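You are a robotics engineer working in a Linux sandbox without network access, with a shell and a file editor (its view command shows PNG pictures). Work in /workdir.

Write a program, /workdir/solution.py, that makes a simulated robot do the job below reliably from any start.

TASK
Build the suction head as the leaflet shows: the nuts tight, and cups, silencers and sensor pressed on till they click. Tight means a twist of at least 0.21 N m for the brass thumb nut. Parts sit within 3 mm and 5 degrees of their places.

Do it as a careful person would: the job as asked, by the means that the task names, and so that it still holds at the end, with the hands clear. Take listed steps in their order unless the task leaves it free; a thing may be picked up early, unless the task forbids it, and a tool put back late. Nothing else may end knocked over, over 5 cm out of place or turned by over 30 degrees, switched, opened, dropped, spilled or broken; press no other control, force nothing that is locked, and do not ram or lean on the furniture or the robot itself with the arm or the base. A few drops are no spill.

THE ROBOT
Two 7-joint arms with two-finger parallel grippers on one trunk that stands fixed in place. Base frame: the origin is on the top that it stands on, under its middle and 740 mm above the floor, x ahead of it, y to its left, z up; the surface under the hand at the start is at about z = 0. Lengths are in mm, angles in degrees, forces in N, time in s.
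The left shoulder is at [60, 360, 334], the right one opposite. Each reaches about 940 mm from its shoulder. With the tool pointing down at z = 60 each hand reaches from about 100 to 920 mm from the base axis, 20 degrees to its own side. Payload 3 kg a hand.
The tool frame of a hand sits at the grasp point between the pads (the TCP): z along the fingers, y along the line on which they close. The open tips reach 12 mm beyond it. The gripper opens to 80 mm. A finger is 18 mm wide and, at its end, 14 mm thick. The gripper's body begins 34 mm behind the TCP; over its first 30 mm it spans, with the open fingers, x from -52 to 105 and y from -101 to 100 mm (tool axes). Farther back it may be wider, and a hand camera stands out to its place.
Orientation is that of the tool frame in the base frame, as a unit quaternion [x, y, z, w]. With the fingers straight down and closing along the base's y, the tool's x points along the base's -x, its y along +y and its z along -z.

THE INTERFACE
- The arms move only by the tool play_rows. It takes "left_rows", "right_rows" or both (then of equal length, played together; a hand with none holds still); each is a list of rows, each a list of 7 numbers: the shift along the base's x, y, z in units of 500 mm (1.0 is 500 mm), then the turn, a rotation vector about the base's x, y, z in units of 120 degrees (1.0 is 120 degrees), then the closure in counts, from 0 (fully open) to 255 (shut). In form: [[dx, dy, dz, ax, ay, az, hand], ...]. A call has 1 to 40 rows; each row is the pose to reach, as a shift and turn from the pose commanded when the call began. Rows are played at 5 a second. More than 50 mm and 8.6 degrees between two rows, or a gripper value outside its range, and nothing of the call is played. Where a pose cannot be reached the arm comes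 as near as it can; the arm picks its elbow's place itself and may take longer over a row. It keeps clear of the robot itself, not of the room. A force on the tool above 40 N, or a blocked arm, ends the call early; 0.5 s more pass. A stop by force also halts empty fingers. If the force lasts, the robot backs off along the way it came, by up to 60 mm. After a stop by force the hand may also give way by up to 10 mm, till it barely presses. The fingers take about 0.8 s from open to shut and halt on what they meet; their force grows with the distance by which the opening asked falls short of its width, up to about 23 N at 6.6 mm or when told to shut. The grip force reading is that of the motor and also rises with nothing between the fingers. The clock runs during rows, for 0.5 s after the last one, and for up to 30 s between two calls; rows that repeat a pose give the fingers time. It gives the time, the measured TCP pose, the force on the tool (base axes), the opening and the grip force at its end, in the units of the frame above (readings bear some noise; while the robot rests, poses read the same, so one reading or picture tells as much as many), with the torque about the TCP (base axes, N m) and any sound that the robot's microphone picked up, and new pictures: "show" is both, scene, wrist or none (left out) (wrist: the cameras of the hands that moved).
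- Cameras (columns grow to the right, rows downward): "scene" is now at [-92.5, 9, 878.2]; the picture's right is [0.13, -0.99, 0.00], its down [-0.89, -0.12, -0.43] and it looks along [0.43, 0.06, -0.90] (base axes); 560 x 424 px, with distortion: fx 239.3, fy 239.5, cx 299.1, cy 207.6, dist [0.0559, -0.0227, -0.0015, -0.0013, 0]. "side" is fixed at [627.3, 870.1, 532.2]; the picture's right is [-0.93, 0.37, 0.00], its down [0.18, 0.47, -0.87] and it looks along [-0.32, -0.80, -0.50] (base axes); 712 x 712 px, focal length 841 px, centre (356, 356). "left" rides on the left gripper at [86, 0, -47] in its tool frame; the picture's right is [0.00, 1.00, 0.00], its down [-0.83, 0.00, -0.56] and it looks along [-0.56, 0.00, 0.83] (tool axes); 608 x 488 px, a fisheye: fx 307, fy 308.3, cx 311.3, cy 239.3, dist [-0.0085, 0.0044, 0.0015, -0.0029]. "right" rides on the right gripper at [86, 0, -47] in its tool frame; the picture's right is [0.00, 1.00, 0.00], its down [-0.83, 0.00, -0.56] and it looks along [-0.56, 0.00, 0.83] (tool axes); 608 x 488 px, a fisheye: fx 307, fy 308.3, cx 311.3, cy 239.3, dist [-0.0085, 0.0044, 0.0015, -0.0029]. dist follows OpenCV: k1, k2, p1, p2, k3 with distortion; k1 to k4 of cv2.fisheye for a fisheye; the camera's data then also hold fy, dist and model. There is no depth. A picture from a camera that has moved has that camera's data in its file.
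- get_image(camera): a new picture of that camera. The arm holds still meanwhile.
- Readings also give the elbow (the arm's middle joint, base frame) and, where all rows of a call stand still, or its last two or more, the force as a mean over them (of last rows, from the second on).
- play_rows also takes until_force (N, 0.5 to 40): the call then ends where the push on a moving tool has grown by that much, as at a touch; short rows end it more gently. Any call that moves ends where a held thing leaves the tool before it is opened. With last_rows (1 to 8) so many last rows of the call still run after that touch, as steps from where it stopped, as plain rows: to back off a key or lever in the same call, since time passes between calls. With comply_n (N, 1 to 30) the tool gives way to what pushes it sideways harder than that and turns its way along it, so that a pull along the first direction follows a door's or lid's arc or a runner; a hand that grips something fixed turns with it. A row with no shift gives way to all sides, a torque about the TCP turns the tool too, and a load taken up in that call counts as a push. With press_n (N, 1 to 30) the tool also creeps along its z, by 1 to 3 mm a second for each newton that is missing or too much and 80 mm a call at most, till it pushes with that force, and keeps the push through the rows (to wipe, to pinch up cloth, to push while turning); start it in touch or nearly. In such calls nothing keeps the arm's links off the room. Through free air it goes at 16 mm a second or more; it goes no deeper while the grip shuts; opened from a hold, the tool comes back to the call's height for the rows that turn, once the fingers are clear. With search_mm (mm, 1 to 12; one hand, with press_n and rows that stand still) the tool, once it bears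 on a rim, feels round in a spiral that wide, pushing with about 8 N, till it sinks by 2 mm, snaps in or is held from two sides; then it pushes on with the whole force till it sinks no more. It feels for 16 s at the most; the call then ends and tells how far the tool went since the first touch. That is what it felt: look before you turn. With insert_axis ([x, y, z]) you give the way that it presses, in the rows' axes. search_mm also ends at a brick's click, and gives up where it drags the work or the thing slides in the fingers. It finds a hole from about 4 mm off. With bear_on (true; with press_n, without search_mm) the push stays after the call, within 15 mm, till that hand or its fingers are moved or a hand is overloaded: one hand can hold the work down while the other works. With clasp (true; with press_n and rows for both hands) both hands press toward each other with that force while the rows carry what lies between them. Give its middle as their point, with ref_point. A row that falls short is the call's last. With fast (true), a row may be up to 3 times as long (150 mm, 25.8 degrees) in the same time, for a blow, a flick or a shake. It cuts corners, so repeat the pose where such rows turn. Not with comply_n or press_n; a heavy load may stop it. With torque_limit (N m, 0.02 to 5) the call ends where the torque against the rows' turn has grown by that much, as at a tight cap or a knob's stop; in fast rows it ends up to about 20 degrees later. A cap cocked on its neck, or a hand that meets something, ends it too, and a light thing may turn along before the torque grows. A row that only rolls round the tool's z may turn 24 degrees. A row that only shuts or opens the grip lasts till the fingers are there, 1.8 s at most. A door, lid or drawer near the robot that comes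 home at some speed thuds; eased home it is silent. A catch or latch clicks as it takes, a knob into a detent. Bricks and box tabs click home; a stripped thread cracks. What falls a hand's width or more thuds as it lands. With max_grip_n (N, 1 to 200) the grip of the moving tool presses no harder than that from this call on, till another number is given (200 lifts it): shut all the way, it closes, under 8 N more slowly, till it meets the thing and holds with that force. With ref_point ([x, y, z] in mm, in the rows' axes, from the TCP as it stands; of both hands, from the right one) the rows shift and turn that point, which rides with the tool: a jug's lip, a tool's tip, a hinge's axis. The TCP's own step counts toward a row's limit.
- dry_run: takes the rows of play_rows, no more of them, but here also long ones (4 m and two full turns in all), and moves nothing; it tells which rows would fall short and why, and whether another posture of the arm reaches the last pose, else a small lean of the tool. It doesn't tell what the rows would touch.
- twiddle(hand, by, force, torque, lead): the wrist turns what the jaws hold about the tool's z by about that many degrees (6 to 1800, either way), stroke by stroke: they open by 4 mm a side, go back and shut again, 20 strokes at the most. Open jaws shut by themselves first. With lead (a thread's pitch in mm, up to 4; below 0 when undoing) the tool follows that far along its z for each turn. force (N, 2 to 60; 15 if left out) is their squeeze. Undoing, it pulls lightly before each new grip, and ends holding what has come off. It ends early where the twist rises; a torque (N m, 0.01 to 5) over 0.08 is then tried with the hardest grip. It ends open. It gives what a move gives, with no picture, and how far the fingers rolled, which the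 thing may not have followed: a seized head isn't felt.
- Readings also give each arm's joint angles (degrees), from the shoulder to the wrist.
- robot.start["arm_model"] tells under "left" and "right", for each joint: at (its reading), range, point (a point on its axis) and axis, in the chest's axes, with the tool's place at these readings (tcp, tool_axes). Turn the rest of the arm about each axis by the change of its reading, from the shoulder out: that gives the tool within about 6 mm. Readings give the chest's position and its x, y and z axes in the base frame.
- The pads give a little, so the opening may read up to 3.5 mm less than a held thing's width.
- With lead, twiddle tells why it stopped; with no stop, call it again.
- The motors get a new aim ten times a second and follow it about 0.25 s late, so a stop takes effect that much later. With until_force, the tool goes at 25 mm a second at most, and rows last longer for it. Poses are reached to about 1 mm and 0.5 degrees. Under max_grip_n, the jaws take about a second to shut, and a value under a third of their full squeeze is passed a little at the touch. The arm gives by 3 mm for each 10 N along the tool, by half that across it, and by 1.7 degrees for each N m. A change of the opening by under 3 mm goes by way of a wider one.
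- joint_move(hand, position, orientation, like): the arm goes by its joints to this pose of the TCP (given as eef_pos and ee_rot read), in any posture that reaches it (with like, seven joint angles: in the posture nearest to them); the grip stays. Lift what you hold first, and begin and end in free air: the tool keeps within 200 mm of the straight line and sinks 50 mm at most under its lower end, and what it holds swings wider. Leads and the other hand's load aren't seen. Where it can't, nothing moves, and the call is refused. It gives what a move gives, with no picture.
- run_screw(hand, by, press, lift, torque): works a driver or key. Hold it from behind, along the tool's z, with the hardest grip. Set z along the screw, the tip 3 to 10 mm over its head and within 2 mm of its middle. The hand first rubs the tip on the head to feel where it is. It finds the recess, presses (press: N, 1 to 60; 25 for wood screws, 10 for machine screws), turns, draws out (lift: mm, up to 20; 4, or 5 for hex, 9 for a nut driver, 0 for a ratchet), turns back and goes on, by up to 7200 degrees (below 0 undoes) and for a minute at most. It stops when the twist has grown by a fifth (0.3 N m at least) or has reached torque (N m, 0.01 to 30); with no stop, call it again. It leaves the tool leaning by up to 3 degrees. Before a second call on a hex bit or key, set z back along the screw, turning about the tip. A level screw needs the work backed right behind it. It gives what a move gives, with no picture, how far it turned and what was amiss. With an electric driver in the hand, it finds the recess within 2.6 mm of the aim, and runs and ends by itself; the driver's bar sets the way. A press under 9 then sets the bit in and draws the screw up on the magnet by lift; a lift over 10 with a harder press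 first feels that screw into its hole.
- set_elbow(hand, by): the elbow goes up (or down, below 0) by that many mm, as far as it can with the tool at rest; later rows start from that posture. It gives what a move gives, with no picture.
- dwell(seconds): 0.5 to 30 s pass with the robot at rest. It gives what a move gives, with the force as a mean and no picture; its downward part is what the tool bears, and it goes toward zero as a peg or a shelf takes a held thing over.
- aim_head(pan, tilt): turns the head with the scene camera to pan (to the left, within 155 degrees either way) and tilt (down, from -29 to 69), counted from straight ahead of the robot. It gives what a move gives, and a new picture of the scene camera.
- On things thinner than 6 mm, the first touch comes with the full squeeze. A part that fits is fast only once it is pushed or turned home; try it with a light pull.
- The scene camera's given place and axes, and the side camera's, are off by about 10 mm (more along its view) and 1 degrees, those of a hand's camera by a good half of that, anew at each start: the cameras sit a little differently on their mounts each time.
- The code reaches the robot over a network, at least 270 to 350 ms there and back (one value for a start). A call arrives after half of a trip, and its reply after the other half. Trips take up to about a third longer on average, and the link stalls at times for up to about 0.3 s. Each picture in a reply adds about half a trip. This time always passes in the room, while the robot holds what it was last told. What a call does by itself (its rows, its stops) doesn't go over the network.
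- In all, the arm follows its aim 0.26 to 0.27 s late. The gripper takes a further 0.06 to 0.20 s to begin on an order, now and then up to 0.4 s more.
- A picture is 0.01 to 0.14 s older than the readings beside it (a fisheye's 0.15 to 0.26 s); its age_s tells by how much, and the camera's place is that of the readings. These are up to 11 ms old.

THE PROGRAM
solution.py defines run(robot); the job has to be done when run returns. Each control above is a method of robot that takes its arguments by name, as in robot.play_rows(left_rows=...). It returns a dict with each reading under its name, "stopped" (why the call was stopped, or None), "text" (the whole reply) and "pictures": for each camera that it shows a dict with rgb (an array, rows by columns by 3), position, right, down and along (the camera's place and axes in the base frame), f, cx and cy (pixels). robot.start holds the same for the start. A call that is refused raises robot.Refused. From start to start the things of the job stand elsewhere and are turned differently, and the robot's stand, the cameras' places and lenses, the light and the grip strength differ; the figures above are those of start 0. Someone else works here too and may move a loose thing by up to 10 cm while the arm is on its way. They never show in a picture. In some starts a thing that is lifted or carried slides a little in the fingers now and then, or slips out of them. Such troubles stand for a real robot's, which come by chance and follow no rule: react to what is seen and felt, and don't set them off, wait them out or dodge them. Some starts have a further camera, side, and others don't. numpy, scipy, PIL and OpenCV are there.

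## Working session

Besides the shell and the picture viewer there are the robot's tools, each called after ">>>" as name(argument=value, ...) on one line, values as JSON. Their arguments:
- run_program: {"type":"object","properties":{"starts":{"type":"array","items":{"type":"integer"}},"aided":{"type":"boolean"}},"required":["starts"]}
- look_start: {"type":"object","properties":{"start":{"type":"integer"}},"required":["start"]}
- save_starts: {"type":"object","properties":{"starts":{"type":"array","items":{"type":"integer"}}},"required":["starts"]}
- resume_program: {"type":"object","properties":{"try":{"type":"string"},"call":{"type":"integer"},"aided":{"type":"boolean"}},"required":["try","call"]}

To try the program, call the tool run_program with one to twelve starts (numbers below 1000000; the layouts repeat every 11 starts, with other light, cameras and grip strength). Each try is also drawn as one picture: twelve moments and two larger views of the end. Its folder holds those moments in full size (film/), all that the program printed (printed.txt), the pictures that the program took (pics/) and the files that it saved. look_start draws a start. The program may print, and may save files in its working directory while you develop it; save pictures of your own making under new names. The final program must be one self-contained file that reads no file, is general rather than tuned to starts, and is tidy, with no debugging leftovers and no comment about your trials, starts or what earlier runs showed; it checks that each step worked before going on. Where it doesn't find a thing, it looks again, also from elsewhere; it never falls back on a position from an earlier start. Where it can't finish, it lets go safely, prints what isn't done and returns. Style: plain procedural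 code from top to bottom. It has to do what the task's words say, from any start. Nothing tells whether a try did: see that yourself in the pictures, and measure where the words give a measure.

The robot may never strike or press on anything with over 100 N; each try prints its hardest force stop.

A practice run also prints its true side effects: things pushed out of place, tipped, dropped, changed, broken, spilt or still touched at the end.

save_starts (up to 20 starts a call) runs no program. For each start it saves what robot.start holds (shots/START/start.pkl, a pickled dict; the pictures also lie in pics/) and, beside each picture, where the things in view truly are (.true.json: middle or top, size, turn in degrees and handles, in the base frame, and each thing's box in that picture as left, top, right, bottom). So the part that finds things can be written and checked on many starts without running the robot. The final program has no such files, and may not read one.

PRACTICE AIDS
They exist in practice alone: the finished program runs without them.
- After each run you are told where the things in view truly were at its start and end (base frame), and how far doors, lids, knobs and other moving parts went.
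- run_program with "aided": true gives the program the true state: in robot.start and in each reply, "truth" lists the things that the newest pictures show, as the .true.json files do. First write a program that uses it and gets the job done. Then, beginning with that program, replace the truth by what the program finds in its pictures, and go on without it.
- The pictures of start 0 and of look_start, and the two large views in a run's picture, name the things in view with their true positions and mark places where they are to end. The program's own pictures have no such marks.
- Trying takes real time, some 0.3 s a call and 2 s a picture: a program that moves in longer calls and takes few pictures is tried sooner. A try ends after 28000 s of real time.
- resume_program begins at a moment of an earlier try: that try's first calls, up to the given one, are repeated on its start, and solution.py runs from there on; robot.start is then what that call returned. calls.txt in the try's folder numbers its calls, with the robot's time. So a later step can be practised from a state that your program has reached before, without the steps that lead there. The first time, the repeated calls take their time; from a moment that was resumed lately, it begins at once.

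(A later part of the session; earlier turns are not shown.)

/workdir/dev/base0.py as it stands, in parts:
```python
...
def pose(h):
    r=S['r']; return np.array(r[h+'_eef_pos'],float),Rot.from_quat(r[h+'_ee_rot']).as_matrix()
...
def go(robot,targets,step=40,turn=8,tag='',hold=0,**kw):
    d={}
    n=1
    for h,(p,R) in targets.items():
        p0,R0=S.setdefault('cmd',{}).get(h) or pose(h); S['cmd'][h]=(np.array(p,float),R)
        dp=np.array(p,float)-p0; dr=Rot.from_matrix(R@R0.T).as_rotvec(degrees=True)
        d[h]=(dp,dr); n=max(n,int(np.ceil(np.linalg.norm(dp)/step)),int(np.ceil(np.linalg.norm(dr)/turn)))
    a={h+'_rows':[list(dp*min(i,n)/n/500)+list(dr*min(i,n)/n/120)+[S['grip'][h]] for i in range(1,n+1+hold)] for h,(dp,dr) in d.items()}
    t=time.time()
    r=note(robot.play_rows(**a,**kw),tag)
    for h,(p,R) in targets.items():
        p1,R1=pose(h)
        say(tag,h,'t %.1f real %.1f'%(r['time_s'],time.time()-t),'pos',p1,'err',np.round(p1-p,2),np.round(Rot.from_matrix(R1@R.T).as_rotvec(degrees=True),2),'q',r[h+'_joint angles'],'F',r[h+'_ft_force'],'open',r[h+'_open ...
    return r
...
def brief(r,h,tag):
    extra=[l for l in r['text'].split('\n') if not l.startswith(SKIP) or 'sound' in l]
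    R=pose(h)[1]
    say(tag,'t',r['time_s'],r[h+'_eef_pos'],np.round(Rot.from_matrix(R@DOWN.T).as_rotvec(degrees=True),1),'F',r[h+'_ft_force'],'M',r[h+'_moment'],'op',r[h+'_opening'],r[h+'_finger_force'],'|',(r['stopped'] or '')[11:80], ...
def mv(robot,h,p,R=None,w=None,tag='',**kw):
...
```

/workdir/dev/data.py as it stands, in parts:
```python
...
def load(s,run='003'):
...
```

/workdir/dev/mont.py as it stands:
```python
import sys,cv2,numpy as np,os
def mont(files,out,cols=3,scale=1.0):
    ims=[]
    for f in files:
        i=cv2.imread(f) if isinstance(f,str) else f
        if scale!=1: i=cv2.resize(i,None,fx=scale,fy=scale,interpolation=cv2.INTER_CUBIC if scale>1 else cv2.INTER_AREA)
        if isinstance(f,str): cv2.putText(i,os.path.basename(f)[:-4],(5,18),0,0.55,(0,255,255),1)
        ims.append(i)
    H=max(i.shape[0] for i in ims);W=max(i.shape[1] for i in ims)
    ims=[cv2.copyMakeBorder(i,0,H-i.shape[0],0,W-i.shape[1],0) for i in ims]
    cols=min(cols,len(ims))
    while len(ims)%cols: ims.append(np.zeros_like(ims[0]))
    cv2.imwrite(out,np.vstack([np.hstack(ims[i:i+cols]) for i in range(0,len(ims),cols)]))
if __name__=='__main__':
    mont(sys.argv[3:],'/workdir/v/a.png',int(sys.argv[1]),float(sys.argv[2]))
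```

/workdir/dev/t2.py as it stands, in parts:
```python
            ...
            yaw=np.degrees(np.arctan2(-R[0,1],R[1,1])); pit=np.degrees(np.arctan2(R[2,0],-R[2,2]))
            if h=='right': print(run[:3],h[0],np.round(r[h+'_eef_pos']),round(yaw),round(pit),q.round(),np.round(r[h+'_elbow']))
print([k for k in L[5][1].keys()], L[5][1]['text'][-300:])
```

View /workdir/v/a.png

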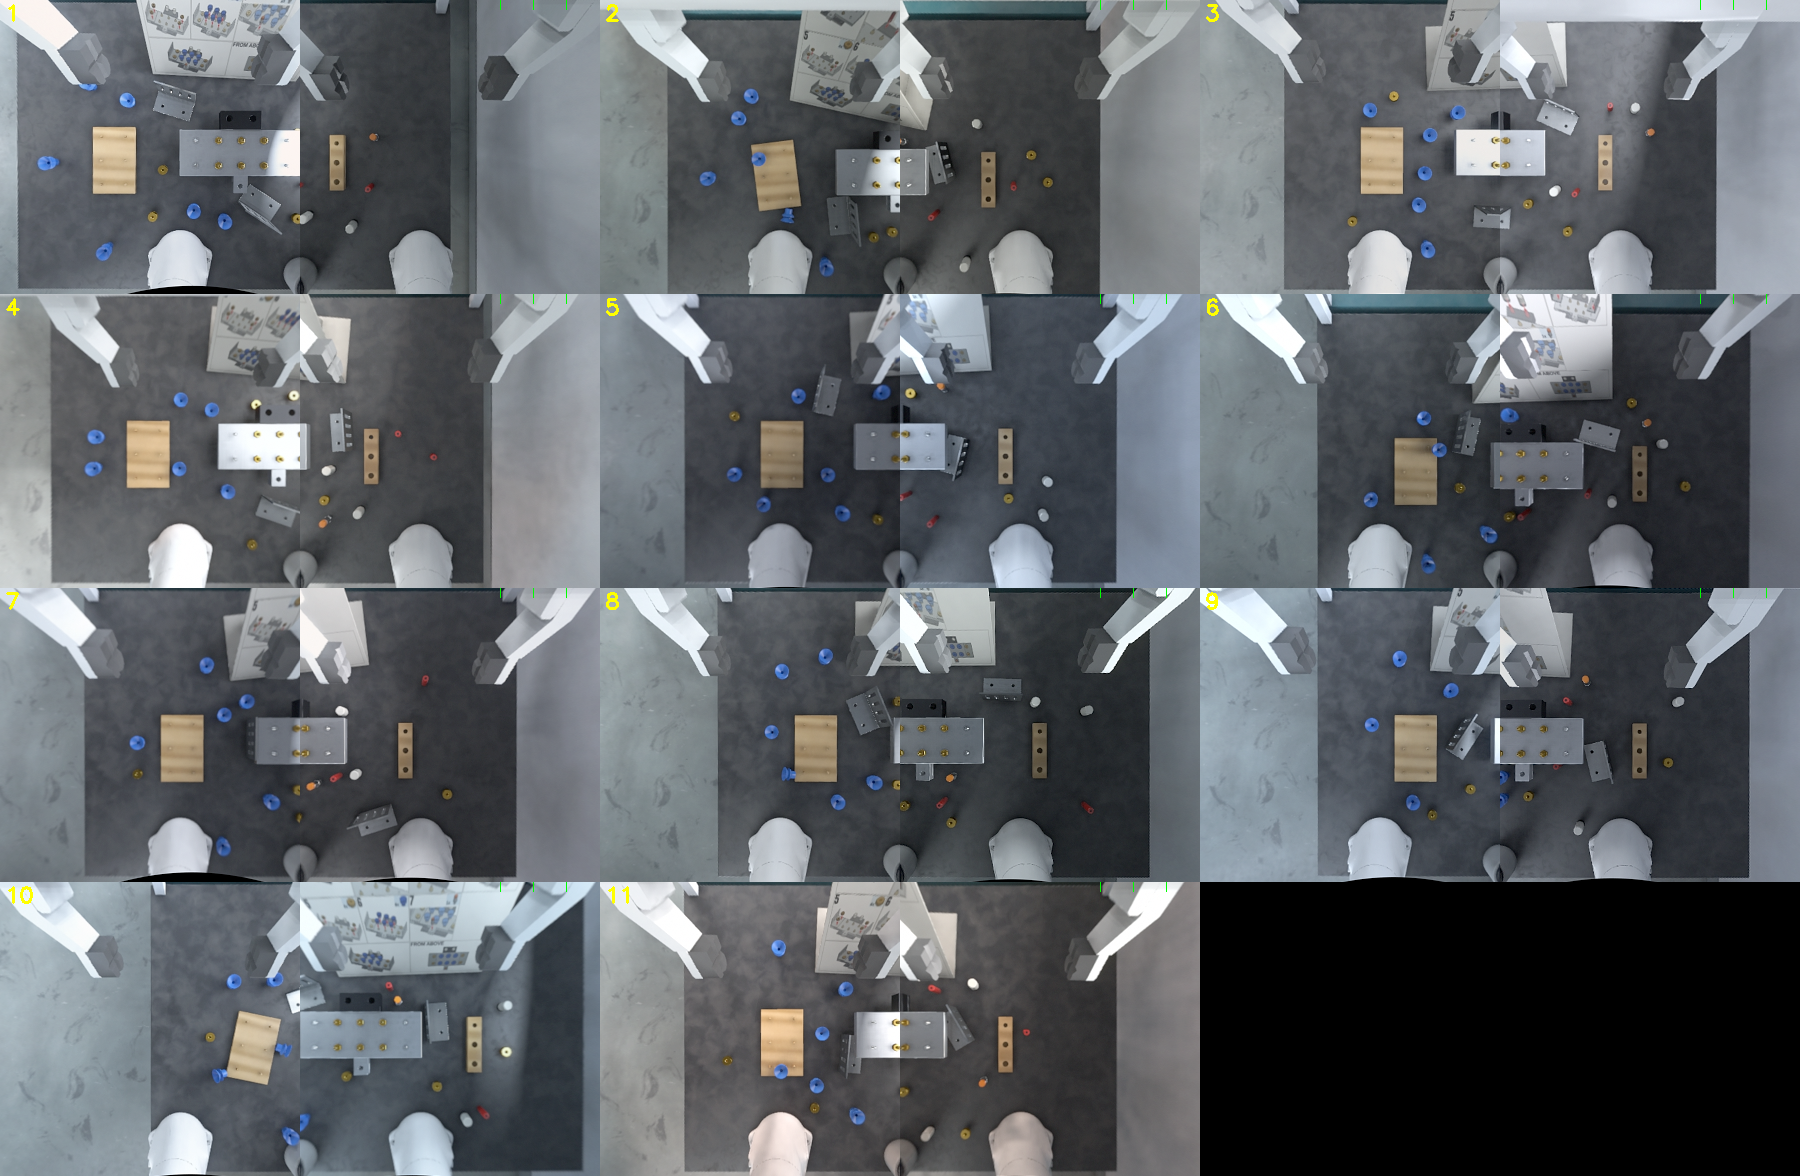

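```bash
mkdir -p /workdir/src; cd /workdir/src; cat > a_head.py <<'EOF'
"""Builds the suction head in the leaflet's order: cartridges, silencers, side plates, nuts, cups, sensor.

Lengths are in mm and angles in degrees. A frame is a 4 x 4 matrix. A pose of a hand is
[x, y, z, yaw, pitch]: the jaws close along a level line, and a pitch above 0 raises the camera's side.
A box is (frame, half sizes, radius of its upright edges).
"""
import itertools

import cv2
import numpy as np
from scipy.ndimage import gaussian_filter1d
from scipy.optimize import least_squares
from scipy.spatial.transform import Rotation

HANDS = ("left", "right")
SIDE = {"left": 1, "right": -1}

# The parts. Round ones are stacks of (bottom z, bottom radius, top z, top radius, has the part's colour).
SHAPES = {
    "cartridge": [(0, 6.5, 5.5, 7.8, 1), (5.5, 8, 7.5, 8, 0), (7.5, 7.8, 14.5, 7.8, 1), (14.5, 8, 16.5, 8, 0),
                  (16.5, 7.8, 42, 7.8, 1)],
    "silencer": [(0, 13, 7, 13, 0), (7, 12.5, 32, 12.5, 1)],
    "nut": [(0, 8.3, 5, 8.3, 1), (5, 13.5, 16, 13.5, 1)],
    "cup": [(0, 10.3, 12, 10.3, 1), (12, 10.3, 18.5, 17.3, 1), (18.5, 17.3, 24, 11.3, 1), (24, 11.3, 33, 19, 1)],
    "sensor": [(0, 6, 15, 6, 0), (15, 10.3, 20, 10.3, 0), (20, 9, 38, 9, 0), (38, 9, 46, 9, 1)],
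}
HEIGHT = {"cartridge": 42, "silencer": 33, "plate": 62, "nut": 16, "cup": 33, "sensor": 46}
TILT_WHEN_LYING = {"cartridge": 90, "silencer": 90, "nut": 90, "cup": 70, "sensor": 92}
# Weights of red, green and blue that make a thing stand out from what is around it.
COLOUR = {"cartridge": (1, -1, 0), "silencer": (0, 0.3, 0.7), "nut": (0.5, 0.5, -1), "cup": (-1, 0, 1),
          "sensor": (1, -0.5, -0.5), "plate": (0.3, 0.4, 0.3), "leaflet": (0.3, 0.4, 0.3)}

# The manifold, from the table below its middle, with x toward the black block.
NIPPLES = [(x, y) for x in (32, -32) for y in (0, 58, -58)]
STUDS = [(x, y) for y in (116, -116) for x in (32, -32)]
MANIFOLD_TOP = 58
# Where each part's foot ends, as (kind, x, y, z, yaw), in the leaflet's order.
SEATS = ([("cartridge", 88, y, 42, 0) for y in (30, -30)] + [("silencer", 88, y, 64.5, 0) for y in (30, -30)]
         + [("plate", 0, 128 * side, 58, 90 * side) for side in (1, -1)] + [("nut", x, y, 62, 0) for x, y in STUDS]
         + [("cup", x, y, 65.5, 0) for x, y in NIPPLES] + [("sensor", -86, 0, 43, 0)])

CAMERA_ON_TOOL = np.array([[0, -0.8264, -0.563, 86], [1, 0, 0, 0], [0, -0.563, 0.8264, -47.5], [0, 0, 0, 1]])
CAMERA_LEAN = 34.3


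# ---------------------------------------------------------------- geometry

def frame(place=(0, 0, 0), yaw=0.0, tilt=0.0):
    """The frame at a place that is turned about z by yaw, then about its own y by tilt."""
    c, s, ct, st = np.cos(np.radians(yaw)), np.sin(np.radians(yaw)), np.cos(np.radians(tilt)), np.sin(np.radians(tilt))
    return np.array([[c * ct, -s, c * st, place[0]], [s * ct, c, s * st, place[1]], [-st, 0, ct, place[2]], [0, 0, 0, 1.0]])


def tool_frame(pose):
    return frame(pose[:3], pose[3], 180 + pose[4])


def apply(matrix, points):
    return np.asarray(points) @ matrix[:3, :3].T + matrix[:3, 3]


def local(matrix, points):
    return (np.asarray(points) - matrix[:3, 3]) @ matrix[:3, :3]


def wrap(angle):
    return (angle + 180) % 360 - 180


def yaw_of(matrix):
    return np.degrees(np.arctan2(-matrix[0, 1], matrix[1, 1]))


def tilt_of(matrix):
    return np.degrees(np.arctan2(-matrix[2, 0], matrix[2, 2]))


def length(vectors):
    return np.linalg.norm(vectors, axis=-1)


def box(parent, xs, ys, zs, radius=0.0):
    ends = np.array([xs, ys, zs], float)
    return parent @ frame(ends.mean(1)), np.abs(ends[:, 1] - ends[:, 0]) / 2, radius


def post(parent, x, y, radius, zs):
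    return box(parent, (x - radius, x + radius), (y - radius, y + radius), zs, radius)


def distance_to(solid, points):
    """How far each point is outside a box; below 0 inside it."""
    matrix, half, radius = solid
    over = np.abs(local(matrix, points)) - half + (radius, radius, 0)
    x, y, z = over[..., 0], over[..., 1], over[..., 2]
    level = np.hypot(np.maximum(x, 0), np.maximum(y, 0)) + np.minimum(np.maximum(x, y), 0) - radius
    return np.hypot(np.maximum(level, 0), np.maximum(z, 0)) + np.minimum(np.maximum(level, z), 0)


def hidden(eye, points, boxes, grown=0.0):
    """Which points have a box between themselves and the eye."""
    result = np.zeros(points.shape[:-1], bool)
    for matrix, half, _ in boxes:
        start = local(matrix, eye)
        way = local(matrix, points) - start + 1e-9
        middle, spread = -start / way, np.abs((half + grown) / way)
        enter, leave = (middle - spread).max(-1), (middle + spread).min(-1)
        result |= (enter < leave) & (enter < 1) & (leave > 0)
    return result


def manifold_boxes(base):
    return [box(base, (-59, 59), (-156, 156), (44, MANIFOLD_TOP)), box(base, (59, 106), (-52, 52), (34, 64)),
            box(base, (-104, -59), (-18, 18), (44, MANIFOLD_TOP)), post(base, 0, 0, 40, (0, 44)),
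            box(base, (-60, 60), (-85, 85), (0, 6))]


def stand_boxes():
    """The robot's own mast and the feet of its arms."""
    base = frame()
    mast = [post(base, 0, 0, 50, (0, 45)), post(base, 0, 0, 25, (45, 90)), box(base, (-125, 85), (-27, 27), (88, 107)),
            post(frame((0, 0, 100), 0, -13), 0, 0, 28, (0, 900))]
    return mast + [box(base, (-60, 132), (y - 85, y + 85), (0, 400), 70) for y in (360, -360)]


def part_boxes(kind, matrix):
    if kind == "plate":
        return [box(matrix, (-32, 32), (-56, 56), (0, 4)), box(matrix, (28, 32), (-56, 56), (0, 62))]
    if kind == "leaflet":
        return [box(matrix @ frame(tilt=-60), (0, 305), (-212, 212), (-8, 0)), box(matrix, (0, 190), (-212, 212), (0, 5))]
    return [post(matrix, 0, 0, max(r0, r1), (z0, z1)) for z0, r0, z1, r1, _ in SHAPES[kind]]


def gripper_boxes(tool, opening):
    fingers = [box(tool, (-wide, wide), (side * opening / 2, side * (opening / 2 + thick)), zs) for side in (1, -1)
               for wide, thick, zs in ((9, 14, (12, -6)), (10, 20, (-6, -18)), (10.5, 26, (-18, -34)))]
    return fingers + [box(tool, (-21, 21), (-101, 101), (-34, -50)), box(tool, (-31, 31), (-103, 103), (-50, -105))]


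def resting_frame(kind, x, y, ground, yaw, tilt):
    """The frame of a part that rests on level ground with its middle above x, y."""
    up, across = np.cos(np.radians(tilt)), abs(np.sin(np.radians(tilt)))
    rims = [rim for piece in SHAPES[kind] for rim in (piece[0:2], piece[2:4])] if kind in SHAPES else [(0, 0)]
    middle = HEIGHT[kind] / 2
    return frame((x, y, ground + max((middle - z) * up + r * across for z, r in rims)), yaw, tilt) @ frame((0, 0, -middle))


def middle_of(part):
    return apply(part["frame"], (0, 0, HEIGHT[part["kind"]] / 2))


EOF
cat > b_see.py <<'EOF'
# ---------------------------------------------------------------- cameras

def camera_frame(tool, mount):
    """Where a hand's camera is, given the shift and turn by which it sits off on its mount."""
    off = frame(mount[:3])
    off[:3, :3] = cv2.Rodrigues(np.radians(mount[3:6]))[0]
    return tool @ CAMERA_ON_TOOL @ off


def measured_tool(reply, hand):
    tool = frame(reply[hand + "_eef_pos"])
    tool[:3, :3] = Rotation.from_quat(reply[hand + "_ee_rot"]).as_matrix()
    return tool


def make_view(reply, hand, mount):
    tool = measured_tool(reply, hand)
    return dict(reply["pictures"][hand], hand=hand, tool=tool, camera=camera_frame(tool, mount),
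                gripper=gripper_boxes(tool, reply[hand + "_opening"]))


def lens_gain(view, angle):
    k, square = view["dist"], angle * angle
    return 1 + square * (k[0] + square * (k[1] + square * (k[2] + square * k[3])))


def project(view, points):
    seen = local(view["camera"], points)
    aside = np.hypot(seen[..., 0], seen[..., 1]) + 1e-9
    angle = np.arctan2(aside, seen[..., 2])
    scale = angle * lens_gain(view, np.minimum(angle, 1.3)) / aside
    return np.stack([view["cx"] + view["f"] * scale * seen[..., 0], view["cy"] + view["fy"] * scale * seen[..., 1]], -1)


def on_level(view, pixels, z):
    """Where the pixels' rays meet the level z; far away for rays that do not."""
    flat = (np.asarray(pixels, float) - (view["cx"], view["cy"])) / (view["f"], view["fy"])
    bent = length(flat)[..., None] + 1e-9
    angle = bent / lens_gain(view, bent / lens_gain(view, bent))
    rays = np.concatenate([flat * np.sin(angle) / bent, np.cos(angle)], -1) @ view["camera"][:3, :3].T
    eye = view["camera"][:3, 3]
    return eye + rays * (z - eye[2]) / np.minimum(rays[..., 2:], -1e-3)


def in_sight(view, points, blockers):
    rows, columns = view["rgb"].shape[:2]
    off = np.abs(project(view, points) - (columns / 2, rows / 2))
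    inside = (off[..., 0] < columns / 2 - 5) & (off[..., 1] < rows / 2 - 5) & (length(off) < 0.51 * columns)
    return inside & ~hidden(view["camera"][:3, 3], points, blockers + view["gripper"], 0.5)


def sample(image, pixels):
    return cv2.remap(image, pixels.astype(np.float32), None, cv2.INTER_LINEAR, borderMode=cv2.BORDER_REPLICATE)


def colour_mask(view, kind):
    """The pixels that have the colour of a kind of thing, once the picture's colour cast is taken out."""
    image = cv2.GaussianBlur(view["rgb"], (0, 0), 0.8).astype(np.float32) + 4
    some = image[::8, ::8].reshape(-1, 3)
    some = some[(some.min(1) > 25) & (some.max(1) < 240)]
    red, green, blue = cv2.split(image / np.median(some / some.mean(1, keepdims=True), axis=0))
    if kind == "cup":
        mask = (blue > 1.7 * red) & (blue > 1.3 * green) & (blue > red + 25)
    elif kind == "cartridge":
        mask = (red > 1.8 * green) & (red > green + 18) & (green - blue < 0.18 * (red - blue))
    elif kind == "sensor":
        mask = (red > 2 * blue) & (red > blue + 45) & (np.abs((green - blue) / np.maximum(red - blue, 1) - 0.39) < 0.19)
    elif kind == "nut":
        mask = (green > 1.6 * blue) & (red > blue + 20) & (green - blue > 0.55 * (red - blue))
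    elif kind == "wood":
        mask = (red > 1.35 * blue) & (red > blue + 20) & (green - blue > 0.4 * (red - blue))
    else:
        grey = np.minimum(np.minimum(red, green), blue)
        width = int(view["f"] * 45 / max(view["camera"][2, 3] - 30, 60))
        around = cv2.morphologyEx(grey, cv2.MORPH_OPEN, np.ones((width, width)))
        mask = (grey > 1.3 * around + 20) & (grey > 0.8 * np.maximum(red, blue))
        mask = cv2.morphologyEx(mask.astype(np.uint8), cv2.MORPH_OPEN, np.ones((width // 5 | 1, width // 5 | 1)))
    return cv2.morphologyEx(mask.astype(np.uint8), cv2.MORPH_CLOSE, np.ones((3, 3)))


def blobs(view, kind, z, smallest, largest):
    """The middles, on the level z, of the patches of a colour whose areas (square mm) lie between two sizes."""
    _, _, stats, middles = cv2.connectedComponentsWithStats(colour_mask(view, kind))
    places = on_level(view, middles[1:], z)
    areas = stats[1:, cv2.CC_STAT_AREA] * (length(places - view["camera"][:3, 3]) / view["f"]) ** 2
    return places[(areas > smallest) & (areas < largest) & (stats[1:, cv2.CC_STAT_AREA] > 15)]


# ---------------------------------------------------------------- outlines and edges

def along_edges(corners, spacing, closed=True):
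    """Evenly spread points on the lines from corner to corner, and the lines' directions there."""
    corners = np.array(corners, float)
    sides = np.diff(np.vstack([corners, corners[:1]]) if closed else corners, axis=0)
    lengths = length(sides) + 1e-9
    marks = np.r_[0, np.cumsum(lengths)]
    at = np.arange(spacing / 2, marks[-1], spacing)
    side = np.searchsorted(marks, at) - 1
    directions = sides[side] / lengths[side, None]
    return corners[side] + directions * (at - marks[side])[:, None], directions


def ring(x, y, z, radius, corners=24):
    angles = np.arange(corners) * 2 * np.pi / corners
    return np.stack([x + radius * np.cos(angles), y + radius * np.sin(angles), np.full(corners, float(z))], -1)


def rectangle(xs, ys, z):
    return [(xs[0], ys[0], z), (xs[0], ys[1], z), (xs[1], ys[1], z), (xs[1], ys[0], z)]


def stack_outline(pieces, eye, corners=24):
    """The edges of a stack of round pieces as the eye sees them: points, directions and signs.

    The sign is 1 where the colour ends on the way out of a piece, -1 where it begins and 0 at other edges.
    """
    rims = [np.vstack([ring(0, 0, z0, r0, corners), ring(0, 0, z1, r1, corners)]) for z0, r0, z1, r1, _ in pieces]
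    sight = np.vstack(rims).mean(0) - eye
    axes = frame(eye, np.degrees(np.arctan2(sight[1], sight[0])), np.degrees(np.arccos(sight[2] / length(sight))))

    def flat(points):
        seen = local(axes, points)
        return seen[:, :2] / seen[:, 2:] * length(sight)

    hulls = [rim[cv2.convexHull(flat(rim).astype(np.float32), returnPoints=False)[:, 0]] for rim in rims]
    points, directions = map(np.vstack, zip(*[along_edges(hull, 2.0) for hull in hulls]))
    spots = flat(points)
    outward = (flat(points + 0.1 * directions) - spots)[:, ::-1] * (1, -1)
    outward *= 0.2 / (length(outward)[:, None] + 1e-9)
    probes = np.vstack([spots - outward, spots + outward])
    shows = np.full(len(probes), -1)
    for index in np.argsort([-abs((piece[0] + piece[2]) / 2 - eye[2]) for piece in pieces]):
        hull = flat(hulls[index])
        normals = (np.roll(hull, -1, 0) - hull)[:, ::-1] * (1, -1)
        shows[(probes @ normals.T < (hull * normals).sum(1)).all(1)] = pieces[index][4]
    inner, outer = shows.reshape(2, -1)
    edge = inner != outer
    return points[edge], directions[edge], ((inner == 1) * 1 - (outer == 1))[edge]


def plate_edges():
    lines = [along_edges([(28, 56, z), (-32, 56, z), (-32, -56, z), (28, -56, z)], 8, False) for z in (0, 4)]
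    lines += [along_edges(ring(-12, y, 4, 4.85), 3) for y in (32, -32)]
    for x in (28, 32):
        lines.append(along_edges([(x, 56, 4), (x, 56, 62), (x, -56, 62), (x, -56, 4)], 5, False))
        lines += [along_edges([(x, y - 5, 16), (x, y - 5, 50), (x, y + 5, 50), (x, y + 5, 16)], 7) for y in (-39, -13, 13, 39)]
    lines.append(along_edges([(32, 56, 0), (32, -56, 0)], 8, False))
    return map(np.vstack, zip(*lines))


PLATE_POINTS, PLATE_DIRECTIONS = plate_edges()


def outline(kind, eye):
    """The edges that a thing shows to an eye, all in the thing's own frame."""
    if kind == "plate":
        seen = ~hidden(eye, PLATE_POINTS, part_boxes(kind, frame()), -0.3)
        return PLATE_POINTS[seen], PLATE_DIRECTIONS[seen], np.zeros(seen.sum())
    if kind == "leaflet":
        points, directions = along_edges(apply(frame(tilt=-60), rectangle((0, 302), (-211, 211), 0)), 12)
        return points, directions, np.ones(len(points))
    return stack_outline(SHAPES[kind], eye)


def edge_responses(view, points, directions, signs, colour, reach):
    """How much the picture looks like an edge at 41 steps across each edge point, to reach pixels either way."""
    pixels = project(view, points)
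    along = project(view, points + 0.1 * directions) - pixels
    along /= length(along)[:, None] + 1e-9
    across = along[:, ::-1] * (1, -1)
    line = pixels[:, None] + across[:, None] * np.linspace(-reach, reach, 41)[:, None]
    shades = sum(sample(view["rgb"], line + shift * along[:, None]).astype(np.float32) for shift in (-1, 0, 1)) / 3
    falls = -6.3 * gaussian_filter1d(np.sqrt(shades + 10), 2.5, axis=1, order=1, mode="nearest")
    steps = np.where(signs[:, None] == 0, np.abs(falls).mean(2), signs[:, None] * (falls @ colour))
    return pixels, across, np.maximum(steps, 0) / (np.abs(steps).max(1, keepdims=True) + 0.6)


NUDGES = np.array(list(itertools.product(np.linspace(-1, 1, 9), repeat=3)))


def match(kind, views, blockers, frame_of, numbers, spans, rounds):
    """Changes the three numbers of frame_of, first by up to spans, till the thing's outline lies on edges.

    Returns the numbers, and how well the views bear the outline out, from 0 to 1.
    """
    numbers, spans, score = np.array(numbers, float), np.array(spans, float), 0.0
    for _ in range(rounds):
        matrix = frame_of(numbers)
        nudged = [frame_of(numbers + step) for step in np.diag(spans) / 10]
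        total, count = np.zeros(len(NUDGES)), 0.0
        for view in views:
            points, directions, signs = outline(kind, local(matrix, view["camera"][:3, 3]))
            seen = in_sight(view, apply(matrix, points), blockers)
            if seen.sum() < 5:
                continue
            points, directions, signs = points[seen], directions[seen] @ matrix[:3, :3].T, signs[seen]
            shifts = 10 * (project(view, np.array([apply(m, points) for m in nudged])) - project(view, apply(matrix, points)))
            reach = max(5.0, 1.2 * length(length(shifts).T).max())
            _, across, responses = edge_responses(view, apply(matrix, points), directions, signs, COLOUR[kind], reach)
            weights = np.where((signs == 0) & signs.any(), 0.4, 1.0)
            steps = np.clip(np.rint(20 + NUDGES @ (shifts * across).sum(2) * 20 / reach), 0, 40).astype(int)
            total += responses[np.arange(len(points)), steps] @ weights
            count += weights.sum()
        scores = total / (count + 8)
        best = np.argmax(scores - 0.004 * length(NUDGES) ** 2)
        numbers, spans, score = numbers + NUDGES[best] * spans, spans * 0.4, scores[best]
    return numbers, score


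# ---------------------------------------------------------------- the manifold and the other fixed things

def guess_manifold(views):
    """The manifold's x, y and yaw from its grid of six brass nipples, or None."""
    best, found = 3.6, None
    for view in views:
        spots = blobs(view, "nut", MANIFOLD_TOP + 7, 60, 700)[:, :2]
        for first, last in itertools.permutations(spots, 2):
            if abs(length(last - first) - 116) < 10:
                yaw = np.degrees(np.arctan2(first[0] - last[0], last[1] - first[1]))
                base = frame((*(first + last) / 2, 0), yaw) @ frame((32, 0, 0))
                grid = apply(base, [(x, y, 0) for x, y in NIPPLES])[:, :2]
                score = np.maximum(0, 1 - length(grid[:, None] - spots).min(1) / 12).sum()
                if score > best:
                    best, found = score, np.array([base[0, 3], base[1, 3], (yaw + 90) % 180 - 90])
    return found


def manifold_edges(view, base, reach):
    """Pairs points on the manifold's rim and on its nipples' hexagons with the nearest edges in a picture."""
    eye = local(base, view["camera"][:3, 3])
    hexagons = [stack_outline([(MANIFOLD_TOP, 9.4, MANIFOLD_TOP + 7, 9.4, 1)], eye - (x, y, 0), 6) for x, y in NIPPLES]
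    brass = (np.vstack([hexagon[0] + (x, y, 0) for hexagon, (x, y) in zip(hexagons, NIPPLES)]),
             np.vstack([hexagon[1] for hexagon in hexagons]))
    rim = along_edges(rectangle((-59, 59), (-156, 156), MANIFOLD_TOP), 5)
    pairs = []
    for (points, directions), kind in ((brass, "nut"), (rim, "plate")):
        pixels, across, responses = edge_responses(view, apply(base, points), directions @ base[:3, :3].T,
                                                   np.ones(len(points)), COLOUR[kind], reach)
        steps = (responses * np.exp(-0.5 * np.linspace(-1, 1, 41) ** 2)).argmax(1)
        good = in_sight(view, apply(base, points), []) & (responses.max(1) > 0.55)
        found = pixels + across * ((steps - 20) * reach / 20)[:, None]
        pairs.append(np.c_[points, found, across, np.full(len(points), kind == "nut")][good])
    return np.vstack(pairs)


def calibrate(views, guess):
    """Fits the manifold's place and both cameras' mounts together. Returns them and the misfit in pixels."""
    def unpack(numbers):
        mounts = {"left": numbers[3:9], "right": numbers[9:15]}
        return (frame((numbers[0], numbers[1], 0), numbers[2]), mounts,
                [dict(view, camera=camera_frame(view["tool"], mounts[view["hand"]])) for view in views])

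    def unlikely(numbers):
        return numbers[3:] / np.r_[np.tile([12, 12, 18, 1.2, 1.2, 1.2], 2), 1, 1]

    def nipple_misfit(numbers):
        base, _, aimed = unpack(numbers)
        nipples = apply(base, [(x, y, MANIFOLD_TOP + 7) for x, y in NIPPLES])
        gaps = [project(view, nipples)[:, None] - pixels for view, pixels in zip(aimed, brass) if len(pixels)]
        return np.concatenate([gap[np.arange(6), length(gap).argmin(1)].ravel() for gap in gaps] + [unlikely(numbers)])

    def edge_misfit(numbers):
        base, _, aimed = unpack(numbers)
        gaps = [((project(view, apply(base, pair[:, :3])) - pair[:, 3:5]) * pair[:, 5:7]).sum(1)
                + np.where(pair[:, 7], numbers[15], numbers[16]) for view, pair in zip(aimed, pairs)]
        return np.concatenate(gaps + [unlikely(numbers)])

    brass = [project(view, blobs(view, "nut", MANIFOLD_TOP + 7, 60, 700)) for view in views]
    fit = least_squares(nipple_misfit, np.r_[guess, np.zeros(14)], loss="cauchy", f_scale=5, max_nfev=30)
    for reach in (10, 6, 5):
        base, _, aimed = unpack(fit.x)
        pairs = [manifold_edges(view, base, reach) for view in aimed]
        fit = least_squares(edge_misfit, fit.x, loss="cauchy", f_scale=reach / 8, max_nfev=15)
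    base, mounts, aimed = unpack(fit.x)
    base = max((base, base @ frame(yaw=180)), key=lambda turned: sum(tab_support(view, turned) for view in aimed))
    return base, mounts, np.median(np.abs(fit.fun))


def tab_support(view, base):
    """How clearly a picture shows the sensor's tab where this frame of the manifold would have it."""
    points, directions = along_edges(apply(base, rectangle((-104, -62), (-18, 18), MANIFOLD_TOP)), 4)
    responses = edge_responses(view, points, directions, np.ones(len(points)), COLOUR["plate"], 12)[2]
    return responses[:, 20] @ in_sight(view, points, [])


def find_leaflet(views, base):
    """The leaflet's stand behind the manifold, as boxes to keep clear of."""
    def frame_of(numbers):
        return base @ frame((numbers[0], numbers[1], 2), numbers[2])

    blockers = manifold_boxes(base)
    trials = [match("leaflet", views[:6], blockers, frame_of, (x, 0, yaw), (40, 60, 8), 3)
              for x in (150, 210, 270) for yaw in (-15, 0, 15)]
    numbers, score = match("leaflet", views, blockers, frame_of, max(trials, key=lambda trial: trial[1])[0], (10, 20, 3), 2)
    return part_boxes("leaflet", frame_of(numbers)) if score > 0.25 else [box(base, (170, 420), (-300, 300), (0, 270))]


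def table_grid(middle, half, step):
    """Points on the table in front of the robot that lie in a square."""
    xs = np.arange(max(middle[0] - half, -40), min(middle[0] + half, 780), step)
    return np.stack(np.meshgrid(xs, np.arange(middle[1] - half, middle[1] + half, step), [0.0], indexing="ij"), -1)[:, :, 0]


def find_boards(views, base, blockers):
    """The wooden boards that lie on the table, as boxes."""
    grid = table_grid(base[:2, 3], 640, 4) + (0, 0, 10)
    wood, seen = 0.0, 1e-9
    for view in views:
        weight = in_sight(view, grid, blockers) / length(grid - view["camera"][:3, 3]) ** 2
        wood, seen = wood + weight * sample(colour_mask(view, "wood"), project(view, grid)), seen + weight
    mask = cv2.morphologyEx((wood / (seen + 1e-6) > 0.5).astype(np.uint8), cv2.MORPH_CLOSE, np.ones((5, 5)))
    count, labels = cv2.connectedComponents(cv2.morphologyEx(mask, cv2.MORPH_OPEN, np.ones((7, 7))))
    boards = []
    for label in range(1, count):
        (x, y), (long, wide), yaw = cv2.minAreaRect(grid[labels == label][:, :2].astype(np.float32))
        if max(long, wide) > 70:
            thick = 8 if min(long, wide) > 70 else 14
            boards.append(box(frame((x, y, 0), yaw), (-long / 2 - 2, long / 2 + 2), (-wide / 2 - 2, wide / 2 + 2), (0, thick)))
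    return boards


EOF
cat > c_find.py <<'EOF'
# ---------------------------------------------------------------- finding the parts

def best_views(views, place, blockers, count):
    """The nearest views that have something around a place in sight."""
    around = np.asarray(place) + np.vstack([ring(0, 0, -6, 12, 4), ring(0, 0, 10, 12, 4)])
    worth = [in_sight(view, around, blockers).mean() / length(view["camera"][:3, 3] - place) for view in views]
    return [views[index] for index in np.argsort(worth)[::-1][:count] if worth[index] > 0]


def ground_at(job, x, y):
    return max([0] + [2 * board[1][2] for board in job["boards"] if distance_to(board, (x, y, 1)) < 0])


def fit_part(kind, views, blockers, start, ground, tilt, spans, rounds):
    def frame_of(numbers):
        return resting_frame(kind, numbers[0], numbers[1], ground, numbers[2], tilt)

    numbers, score = match(kind, views, blockers, frame_of, start, spans, rounds)
    return {"kind": kind, "frame": frame_of(numbers), "numbers": numbers, "ground": ground, "tilt": tilt, "score": score}


def refit(part, views, blockers, span, rounds):
    turn = span if part["kind"] == "plate" else 3 * span * (part["tilt"] % 180 > 0)
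    return fit_part(part["kind"], views, blockers, part["numbers"], part["ground"], part["tilt"], (span, span, turn), rounds)


def fit_round_part(kind, views, blockers, place, ground):
    """The standing, upturned or lying part that best explains the views around a place."""
    x, y = place[:2]
    standing = fit_part(kind, views, blockers, (x, y, 0), ground, 0, (10, 10, 0), 3)
    if standing["score"] > SURE:
        return standing
    back = 19 * (kind == "sensor")
    trials = [fit_part(kind, views[:3], blockers, (x, y, 0), ground, 180, (10, 10, 0), 2)]
    for yaw in range(0, 360, 60):
        start = (*apply(frame((x, y, 0), yaw), (-back, 0, 0))[:2], yaw)
        trials.append(fit_part(kind, views[:3], blockers, start, ground, TILT_WHEN_LYING[kind], (12, 12, 35), 2))
    trials = [refit(trial, views, blockers, 4, 2) for trial in sorted(trials, key=lambda trial: -trial["score"])[:2]]
    return max([standing] + trials, key=lambda trial: trial["score"] + 0.04 * (trial["tilt"] == 0))


SURE = 0.62


def round_candidates(job, kind, views, blockers, middle, reach, lift=0):
    """Fits a part wherever the views show a patch of its colour and size."""
    level = lift + {"cartridge": 22, "silencer": 22, "nut": 12, "cup": 24, "sensor": 40}[kind]
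    largest = {"cartridge": 900, "silencer": 1200, "nut": 900, "cup": 2800, "sensor": 550}[kind]
    spots = []
    for view in views:
        places = blobs(view, kind, level, largest / 10, largest)
        places = places[(np.abs(places[:, :2] - middle).max(1) < reach) & (places[:, 0] > -50) & (places[:, 0] < 800)]
        places = places[~hidden(view["camera"][:3, 3], places, blockers + view["gripper"], -3)]
        spots += [(*place, (view["camera"][2, 3] - level) / length(place - view["camera"][:3, 3]) ** 2) for place in places]
    spots, found = np.reshape(spots, (-1, 4)), []
    while len(spots) and len(found) < 16:
        near = length(spots[:, None, :2] - spots[:, :2]) < 16
        group = near[np.argmax(near @ spots[:, 3])]
        place = np.average(spots[group, :3], axis=0, weights=spots[group, 3] ** 2)
        spots = spots[~group]
        if all(length(middle_of(part)[:2] - place[:2]) > 25 or part["score"] < SURE for part in found):
            ground = lift or ground_at(job, place[0], place[1])
            found.append(dict(fit_round_part(kind, best_views(views, place, blockers, 5), blockers, place, ground), votes=group.sum()))
    return found


def plate_candidates(job, views, blockers, middle, reach):
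    """Fits a side plate wherever the views agree on level and upright edges that lie as a plate's do."""
    step, border = 2.5, 30
    grid = table_grid(middle, reach, step)
    normals = np.radians(np.arange(12) * 15)
    level_edges, upright_edges = {}, 0
    for z in (3, 22, 33, 44, 62):
        points, edges, seen = grid + (0, 0, z), 0, 0.3
        for view in views:
            sight = points - view["camera"][:3, 3]
            shades = cv2.GaussianBlur(np.sqrt(sample(view["rgb"], project(view, points)).mean(2, dtype=np.float32) + 10), (0, 0), 0.6)
            slope = cv2.Sobel(shades, -1, 0, 1) + 1j * cv2.Sobel(shades, -1, 1, 0)
            doubled = slope ** 2 / (np.abs(slope) ** 2 + 4)
            weight = cv2.resize(in_sight(view, points[1::3, 1::3], blockers).astype(np.float32), shades.shape[::-1])
            weight = (weight > 0.9) * np.minimum(400 / length(sight), 1) ** 3
            if z not in (3, 62):
                outward = sight[..., 0] + 1j * sight[..., 1]
                doubled = -(doubled * np.exp(-2j * np.angle(outward))).real
                weight = weight * np.abs(outward) / length(sight)
            edges, seen = edges + weight * doubled, seen + weight
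        if z in (3, 62):
            level_edges[z] = [np.pad(np.maximum((edges / seen * np.exp(-2j * normal)).real, 0).astype(np.float32), border)
                              for normal in normals]
        else:
            upright_edges = upright_edges + np.pad(np.maximum(edges / seen, 0).astype(np.float32), border) / 3
    marks = ([(30, y, 62, 0) for y in range(-50, 51, 10)] + [(-32, y, 3, 0) for y in range(-48, 49, 16)]
             + [(x, y, 3, 90) for x in (-25, -10, 5, 20) for y in (56, -56)]
             + [(30, side * y, 33, 0) for y in (8, 18, 34, 44, 56) for side in (1, -1)])
    best, best_yaw = np.zeros(grid.shape[:2], np.float32), np.zeros(grid.shape[:2])
    for yaw in range(0, 360, 4):
        score = 0
        for x, y, z, normal in marks:
            row, column = np.rint(apply(frame(yaw=yaw), (x, y, 0))[:2] / step).astype(int) + border
            edges = level_edges[z][round((yaw + normal) / 15) % 12] if z in level_edges else upright_edges
            score = score + edges[row:row + best.shape[0], column:column + best.shape[1]]
        best_yaw[score > best] = yaw
        best = np.maximum(best, score)
    found = []
    for _ in range(8):
        peak = np.unravel_index(best.argmax(), best.shape)
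        best[length(grid - grid[peak]) < 30] = 0
        chosen = best_views(views, apply(frame(grid[peak], best_yaw[peak]), (30, 0, 50)), blockers, 8)
        for turned in (frame(), frame((60, 0, 0), 180)):
            matrix = frame(grid[peak], best_yaw[peak]) @ turned
            ground = ground_at(job, matrix[0, 3], matrix[1, 3])
            found.append(fit_part("plate", chosen, blockers, (*matrix[:2, 3], yaw_of(matrix)), ground, 0, (6, 6, 4), 3))
    return found


EOF
cd ../dev; cat > lib.py <<'EOF'
import glob,pickle,time,sys,os
for _f in sorted(glob.glob('/workdir/src/[a-y]_*.py')): exec(compile(open(_f).read(),_f,'exec'))
np.set_printoptions(suppress=True,precision=2,linewidth=200)
from mont import mont
TRUE={0:(365,0),1:(365,200),2:(315,50),3:(365,0),4:(365,100),5:(365,0),6:(315,-100),7:(365,0),8:(365,-100),9:(365,-100),10:(365,-200),11:(365,0)}
KIND={'slotted side plate':'plate','ejector cartridge':'cartridge','suction cup':'cup','brass thumb nut':'nut','silencer':'silencer','carton sensor':'sensor'}
def load3(s,mounts=None):
    L=pickle.load(open(f'/workdir/runs/003_start{s}/log.pkl','rb'));V=[];tr={}
    for t,r in L:
        for h in HANDS:
            if h in r['pictures']: V.append(dict(make_view(r,h,np.zeros(6) if mounts is None else mounts[h]),tag=t))
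        for x in r.get('truth',[]): tr[(x['name'],tuple(np.round(np.array(x['centre'])/5)))]=x
    return V,list(tr.values())
def draw(view,things,blockers=[],scale=1):
    im=cv2.resize(np.ascontiguousarray(view['rgb'][...,::-1]),None,fx=scale,fy=scale,interpolation=cv2.INTER_CUBIC)
    for k,m in things:
        p,_,s=outline(k,local(m,view['camera'][:3,3]));p=apply(m,p);ok=in_sight(view,p,blockers)
        for u,g in zip(project(view,p[ok]),s[ok]): cv2.circle(im,tuple(np.rint((u+.5)*scale-.5).astype(int)),1 if scale>1 else 0,(0,255,0) if g else (0,255,255),-1)
    return im
def crop(view,things,blockers=[],size=300,mm=45):
    k,m=things[0];c=apply(m,(0,0,HEIGHT[k]/2));u=project(view,c);r=(mm*2 if k=='plate' else mm)*view['f']/length(c-view['camera'][:3,3]);sc=size/2/r
    im=draw(view,things,blockers,sc);return cv2.getRectSubPix(im,(size,size),tuple(float(a) for a in u*sc))
EOF
cat > t6.py <<'EOF'
from lib import *
out={}
for s in range(1,12):
    V,tr=load3(s);t=time.time()
    g=guess_manifold([v for v in V if v['tag']=='s1'])
    base,mounts,mis=calibrate([v for v in V if v['tag'] in('c','s1','s3')],g);t1=time.time()
    V,tr=load3(s,mounts)
    leaf=find_leaflet(V,base);t2=time.time()
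    bl=manifold_boxes(base)+leaf+stand_boxes()
    boards=find_boards(V,base,bl)
    print(s,base[:2,3]-TRUE[s],round(yaw_of(base),2),mounts['left'],mounts['right'],round(mis,2),'t %.1f %.1f %.1f'%(t1-t,t2-t1,time.time()-t2))
    print('   leaf',local(base,apply(leaf[1][0],(-95,0,0))),round(yaw_of(leaf[1][0]),1),[(b[0][:2,3].round(),(2*b[1]).round(),round(yaw_of(b[0]))) for b in boards])
    out[s]=dict(base=base,mounts=mounts,fixed=bl,boards=boards,leaf=leaf)
pickle.dump(out,open('jobs.pkl','wb'))
EOF
python3 t6.py | sed 's/array//g'
```

```text
1 [-0.13 -0.22] -0.05 [-6.37 -0.01 19.45 -0.48  0.05 -0.13] [ 1.19  6.91  9.8   0.82  0.27 -0.15] 0.31 t 0.7 0.2 2.6
   leaf [220.4  30.    4.5] -2.9 [(([340., 552.]), ([196., 132.,   8.]), 0)]
2 [-0.32 -0.14] 0.08 [ 0.25  4.15 -0.36  0.01 -0.93 -0.39] [ 2.11  2.81  2.06 -0.29  0.5   0.22] 0.34 t 0.7 0.3 2.7
   leaf [159.6  77.6   4.5] -12.2 [(([297., 369.]), ([201., 135.,   8.]), 7), (([ 286., -262.]), ([160.,  52.,  14.]), 0)]
3 [ 0.01 -0.11] -0.01 [-2.13 -8.58  3.79 -0.69  0.43  0.23] [ -0.99  -0.53 -11.98  -0.29   0.22  -0.06] 0.24 t 0.9 0.3 2.8
   leaf [188.9   9.6   4.5] 1.8 [(([340., 350.]), ([136., 196.,   8.]), 90), (([ 336., -312.]), ([ 52., 164.,  14.]), 90)]
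4 [ 0.09 -0.02] 0.08 [ 5.15 -3.74 -5.97  0.29  0.07  0.72] [-5.13 -3.1   5.57  0.41  0.28 -0.39] 0.33 t 0.7 0.3 2.7
   leaf [205.  -27.6   4.5] -4.5 [(([340., 450.]), ([136., 196.,   8.]), 90), (([ 302., -212.]), ([52., 96., 14.]), 90)]
5 [-0.11  0.13] 0.09 [ 1.84 -5.31 -0.41 -0.67 -0.25  0.38] [ 2.5  -6.04 -2.36  0.17  0.21 -0.13] 0.35 t 0.7 0.3 2.7
   leaf [214.  -65.6   4.5] 2.9 [(([340., 350.]), ([196., 136.,   8.]), 0), (([ 336., -312.]), ([ 52., 164.,  14.]), 90)]
6 [ 0.05 -0.17] -0.07 [-1.68 -6.88 -1.27  0.35  0.06 -0.  ] [-3.77 -2.47 12.54 -0.15  0.08  0.42] 0.34 t 0.7 0.3 2.8
   leaf [183.  -24.    4.5] 1.6 [(([292., 250.]), ([136., 196.,   8.]), 90), (([ 286., -414.]), ([ 48., 160.,  14.]), 90)]
7 [-0.17 -0.52] -0.01 [ 1.52  2.16 16.79 -1.12 -0.34 -0.51] [ 1.65  1.05  2.81 -1.   -0.02 -0.11] 0.3 t 0.6 0.2 2.5
   leaf [200.    2.4   4.5] 6.5 [(([340., 349.]), ([136., 196.,   8.]), 90)]
8 [-0.23 -0.24] -0.0 [-1.01 -8.03 -2.95 -0.83 -0.45  0.7 ] [ 3.86 -4.21  7.68 -0.68  0.17 -0.08] 0.34 t 0.5 0.2 2.1
   leaf [222.   26.4   4.5] 0.5 [(([340., 250.]), ([136., 196.,   8.]), 90), (([ 334., -412.]), ([ 52., 160.,  14.]), 90)]
9 [-0.16 -0.43] -0.09 [-4.8  -2.9  14.09 -0.56 -0.38 -0.34] [-7.    5.    3.98 -0.28  0.32  0.02] 0.32 t 0.5 0.2 2.0
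   leaf [196.4 101.6   4.5] -2.5 [(([340., 252.]), ([132., 196.,   8.]), 90), (([ 334., -414.]), ([ 48., 160.,  14.]), 90)]
10 [-0.24 -0.42] -0.0 [-5.07  0.75  2.25 -0.59  0.43  0.4 ] [-0.34 -2.47  8.89 -0.47  0.01 -0.24] 0.3 t 0.6 0.2 2.0
   leaf [ 176.5 -105.6    4.5] 2.2 [(([325., 142.]), ([140., 202.,   8.]), 79)]
11 [-0.09 -0.31] -0.05 [-0.47  2.67  6.55  0.15 -0.22  0.41] [-6.24  4.26  4.17  0.    0.54 -0.39] 0.34 t 0.5 0.2 2.4
   leaf [174.8  47.4   4.5] -2.2 [(([342., 350.]), ([200., 136.,   8.]), 0)]
```

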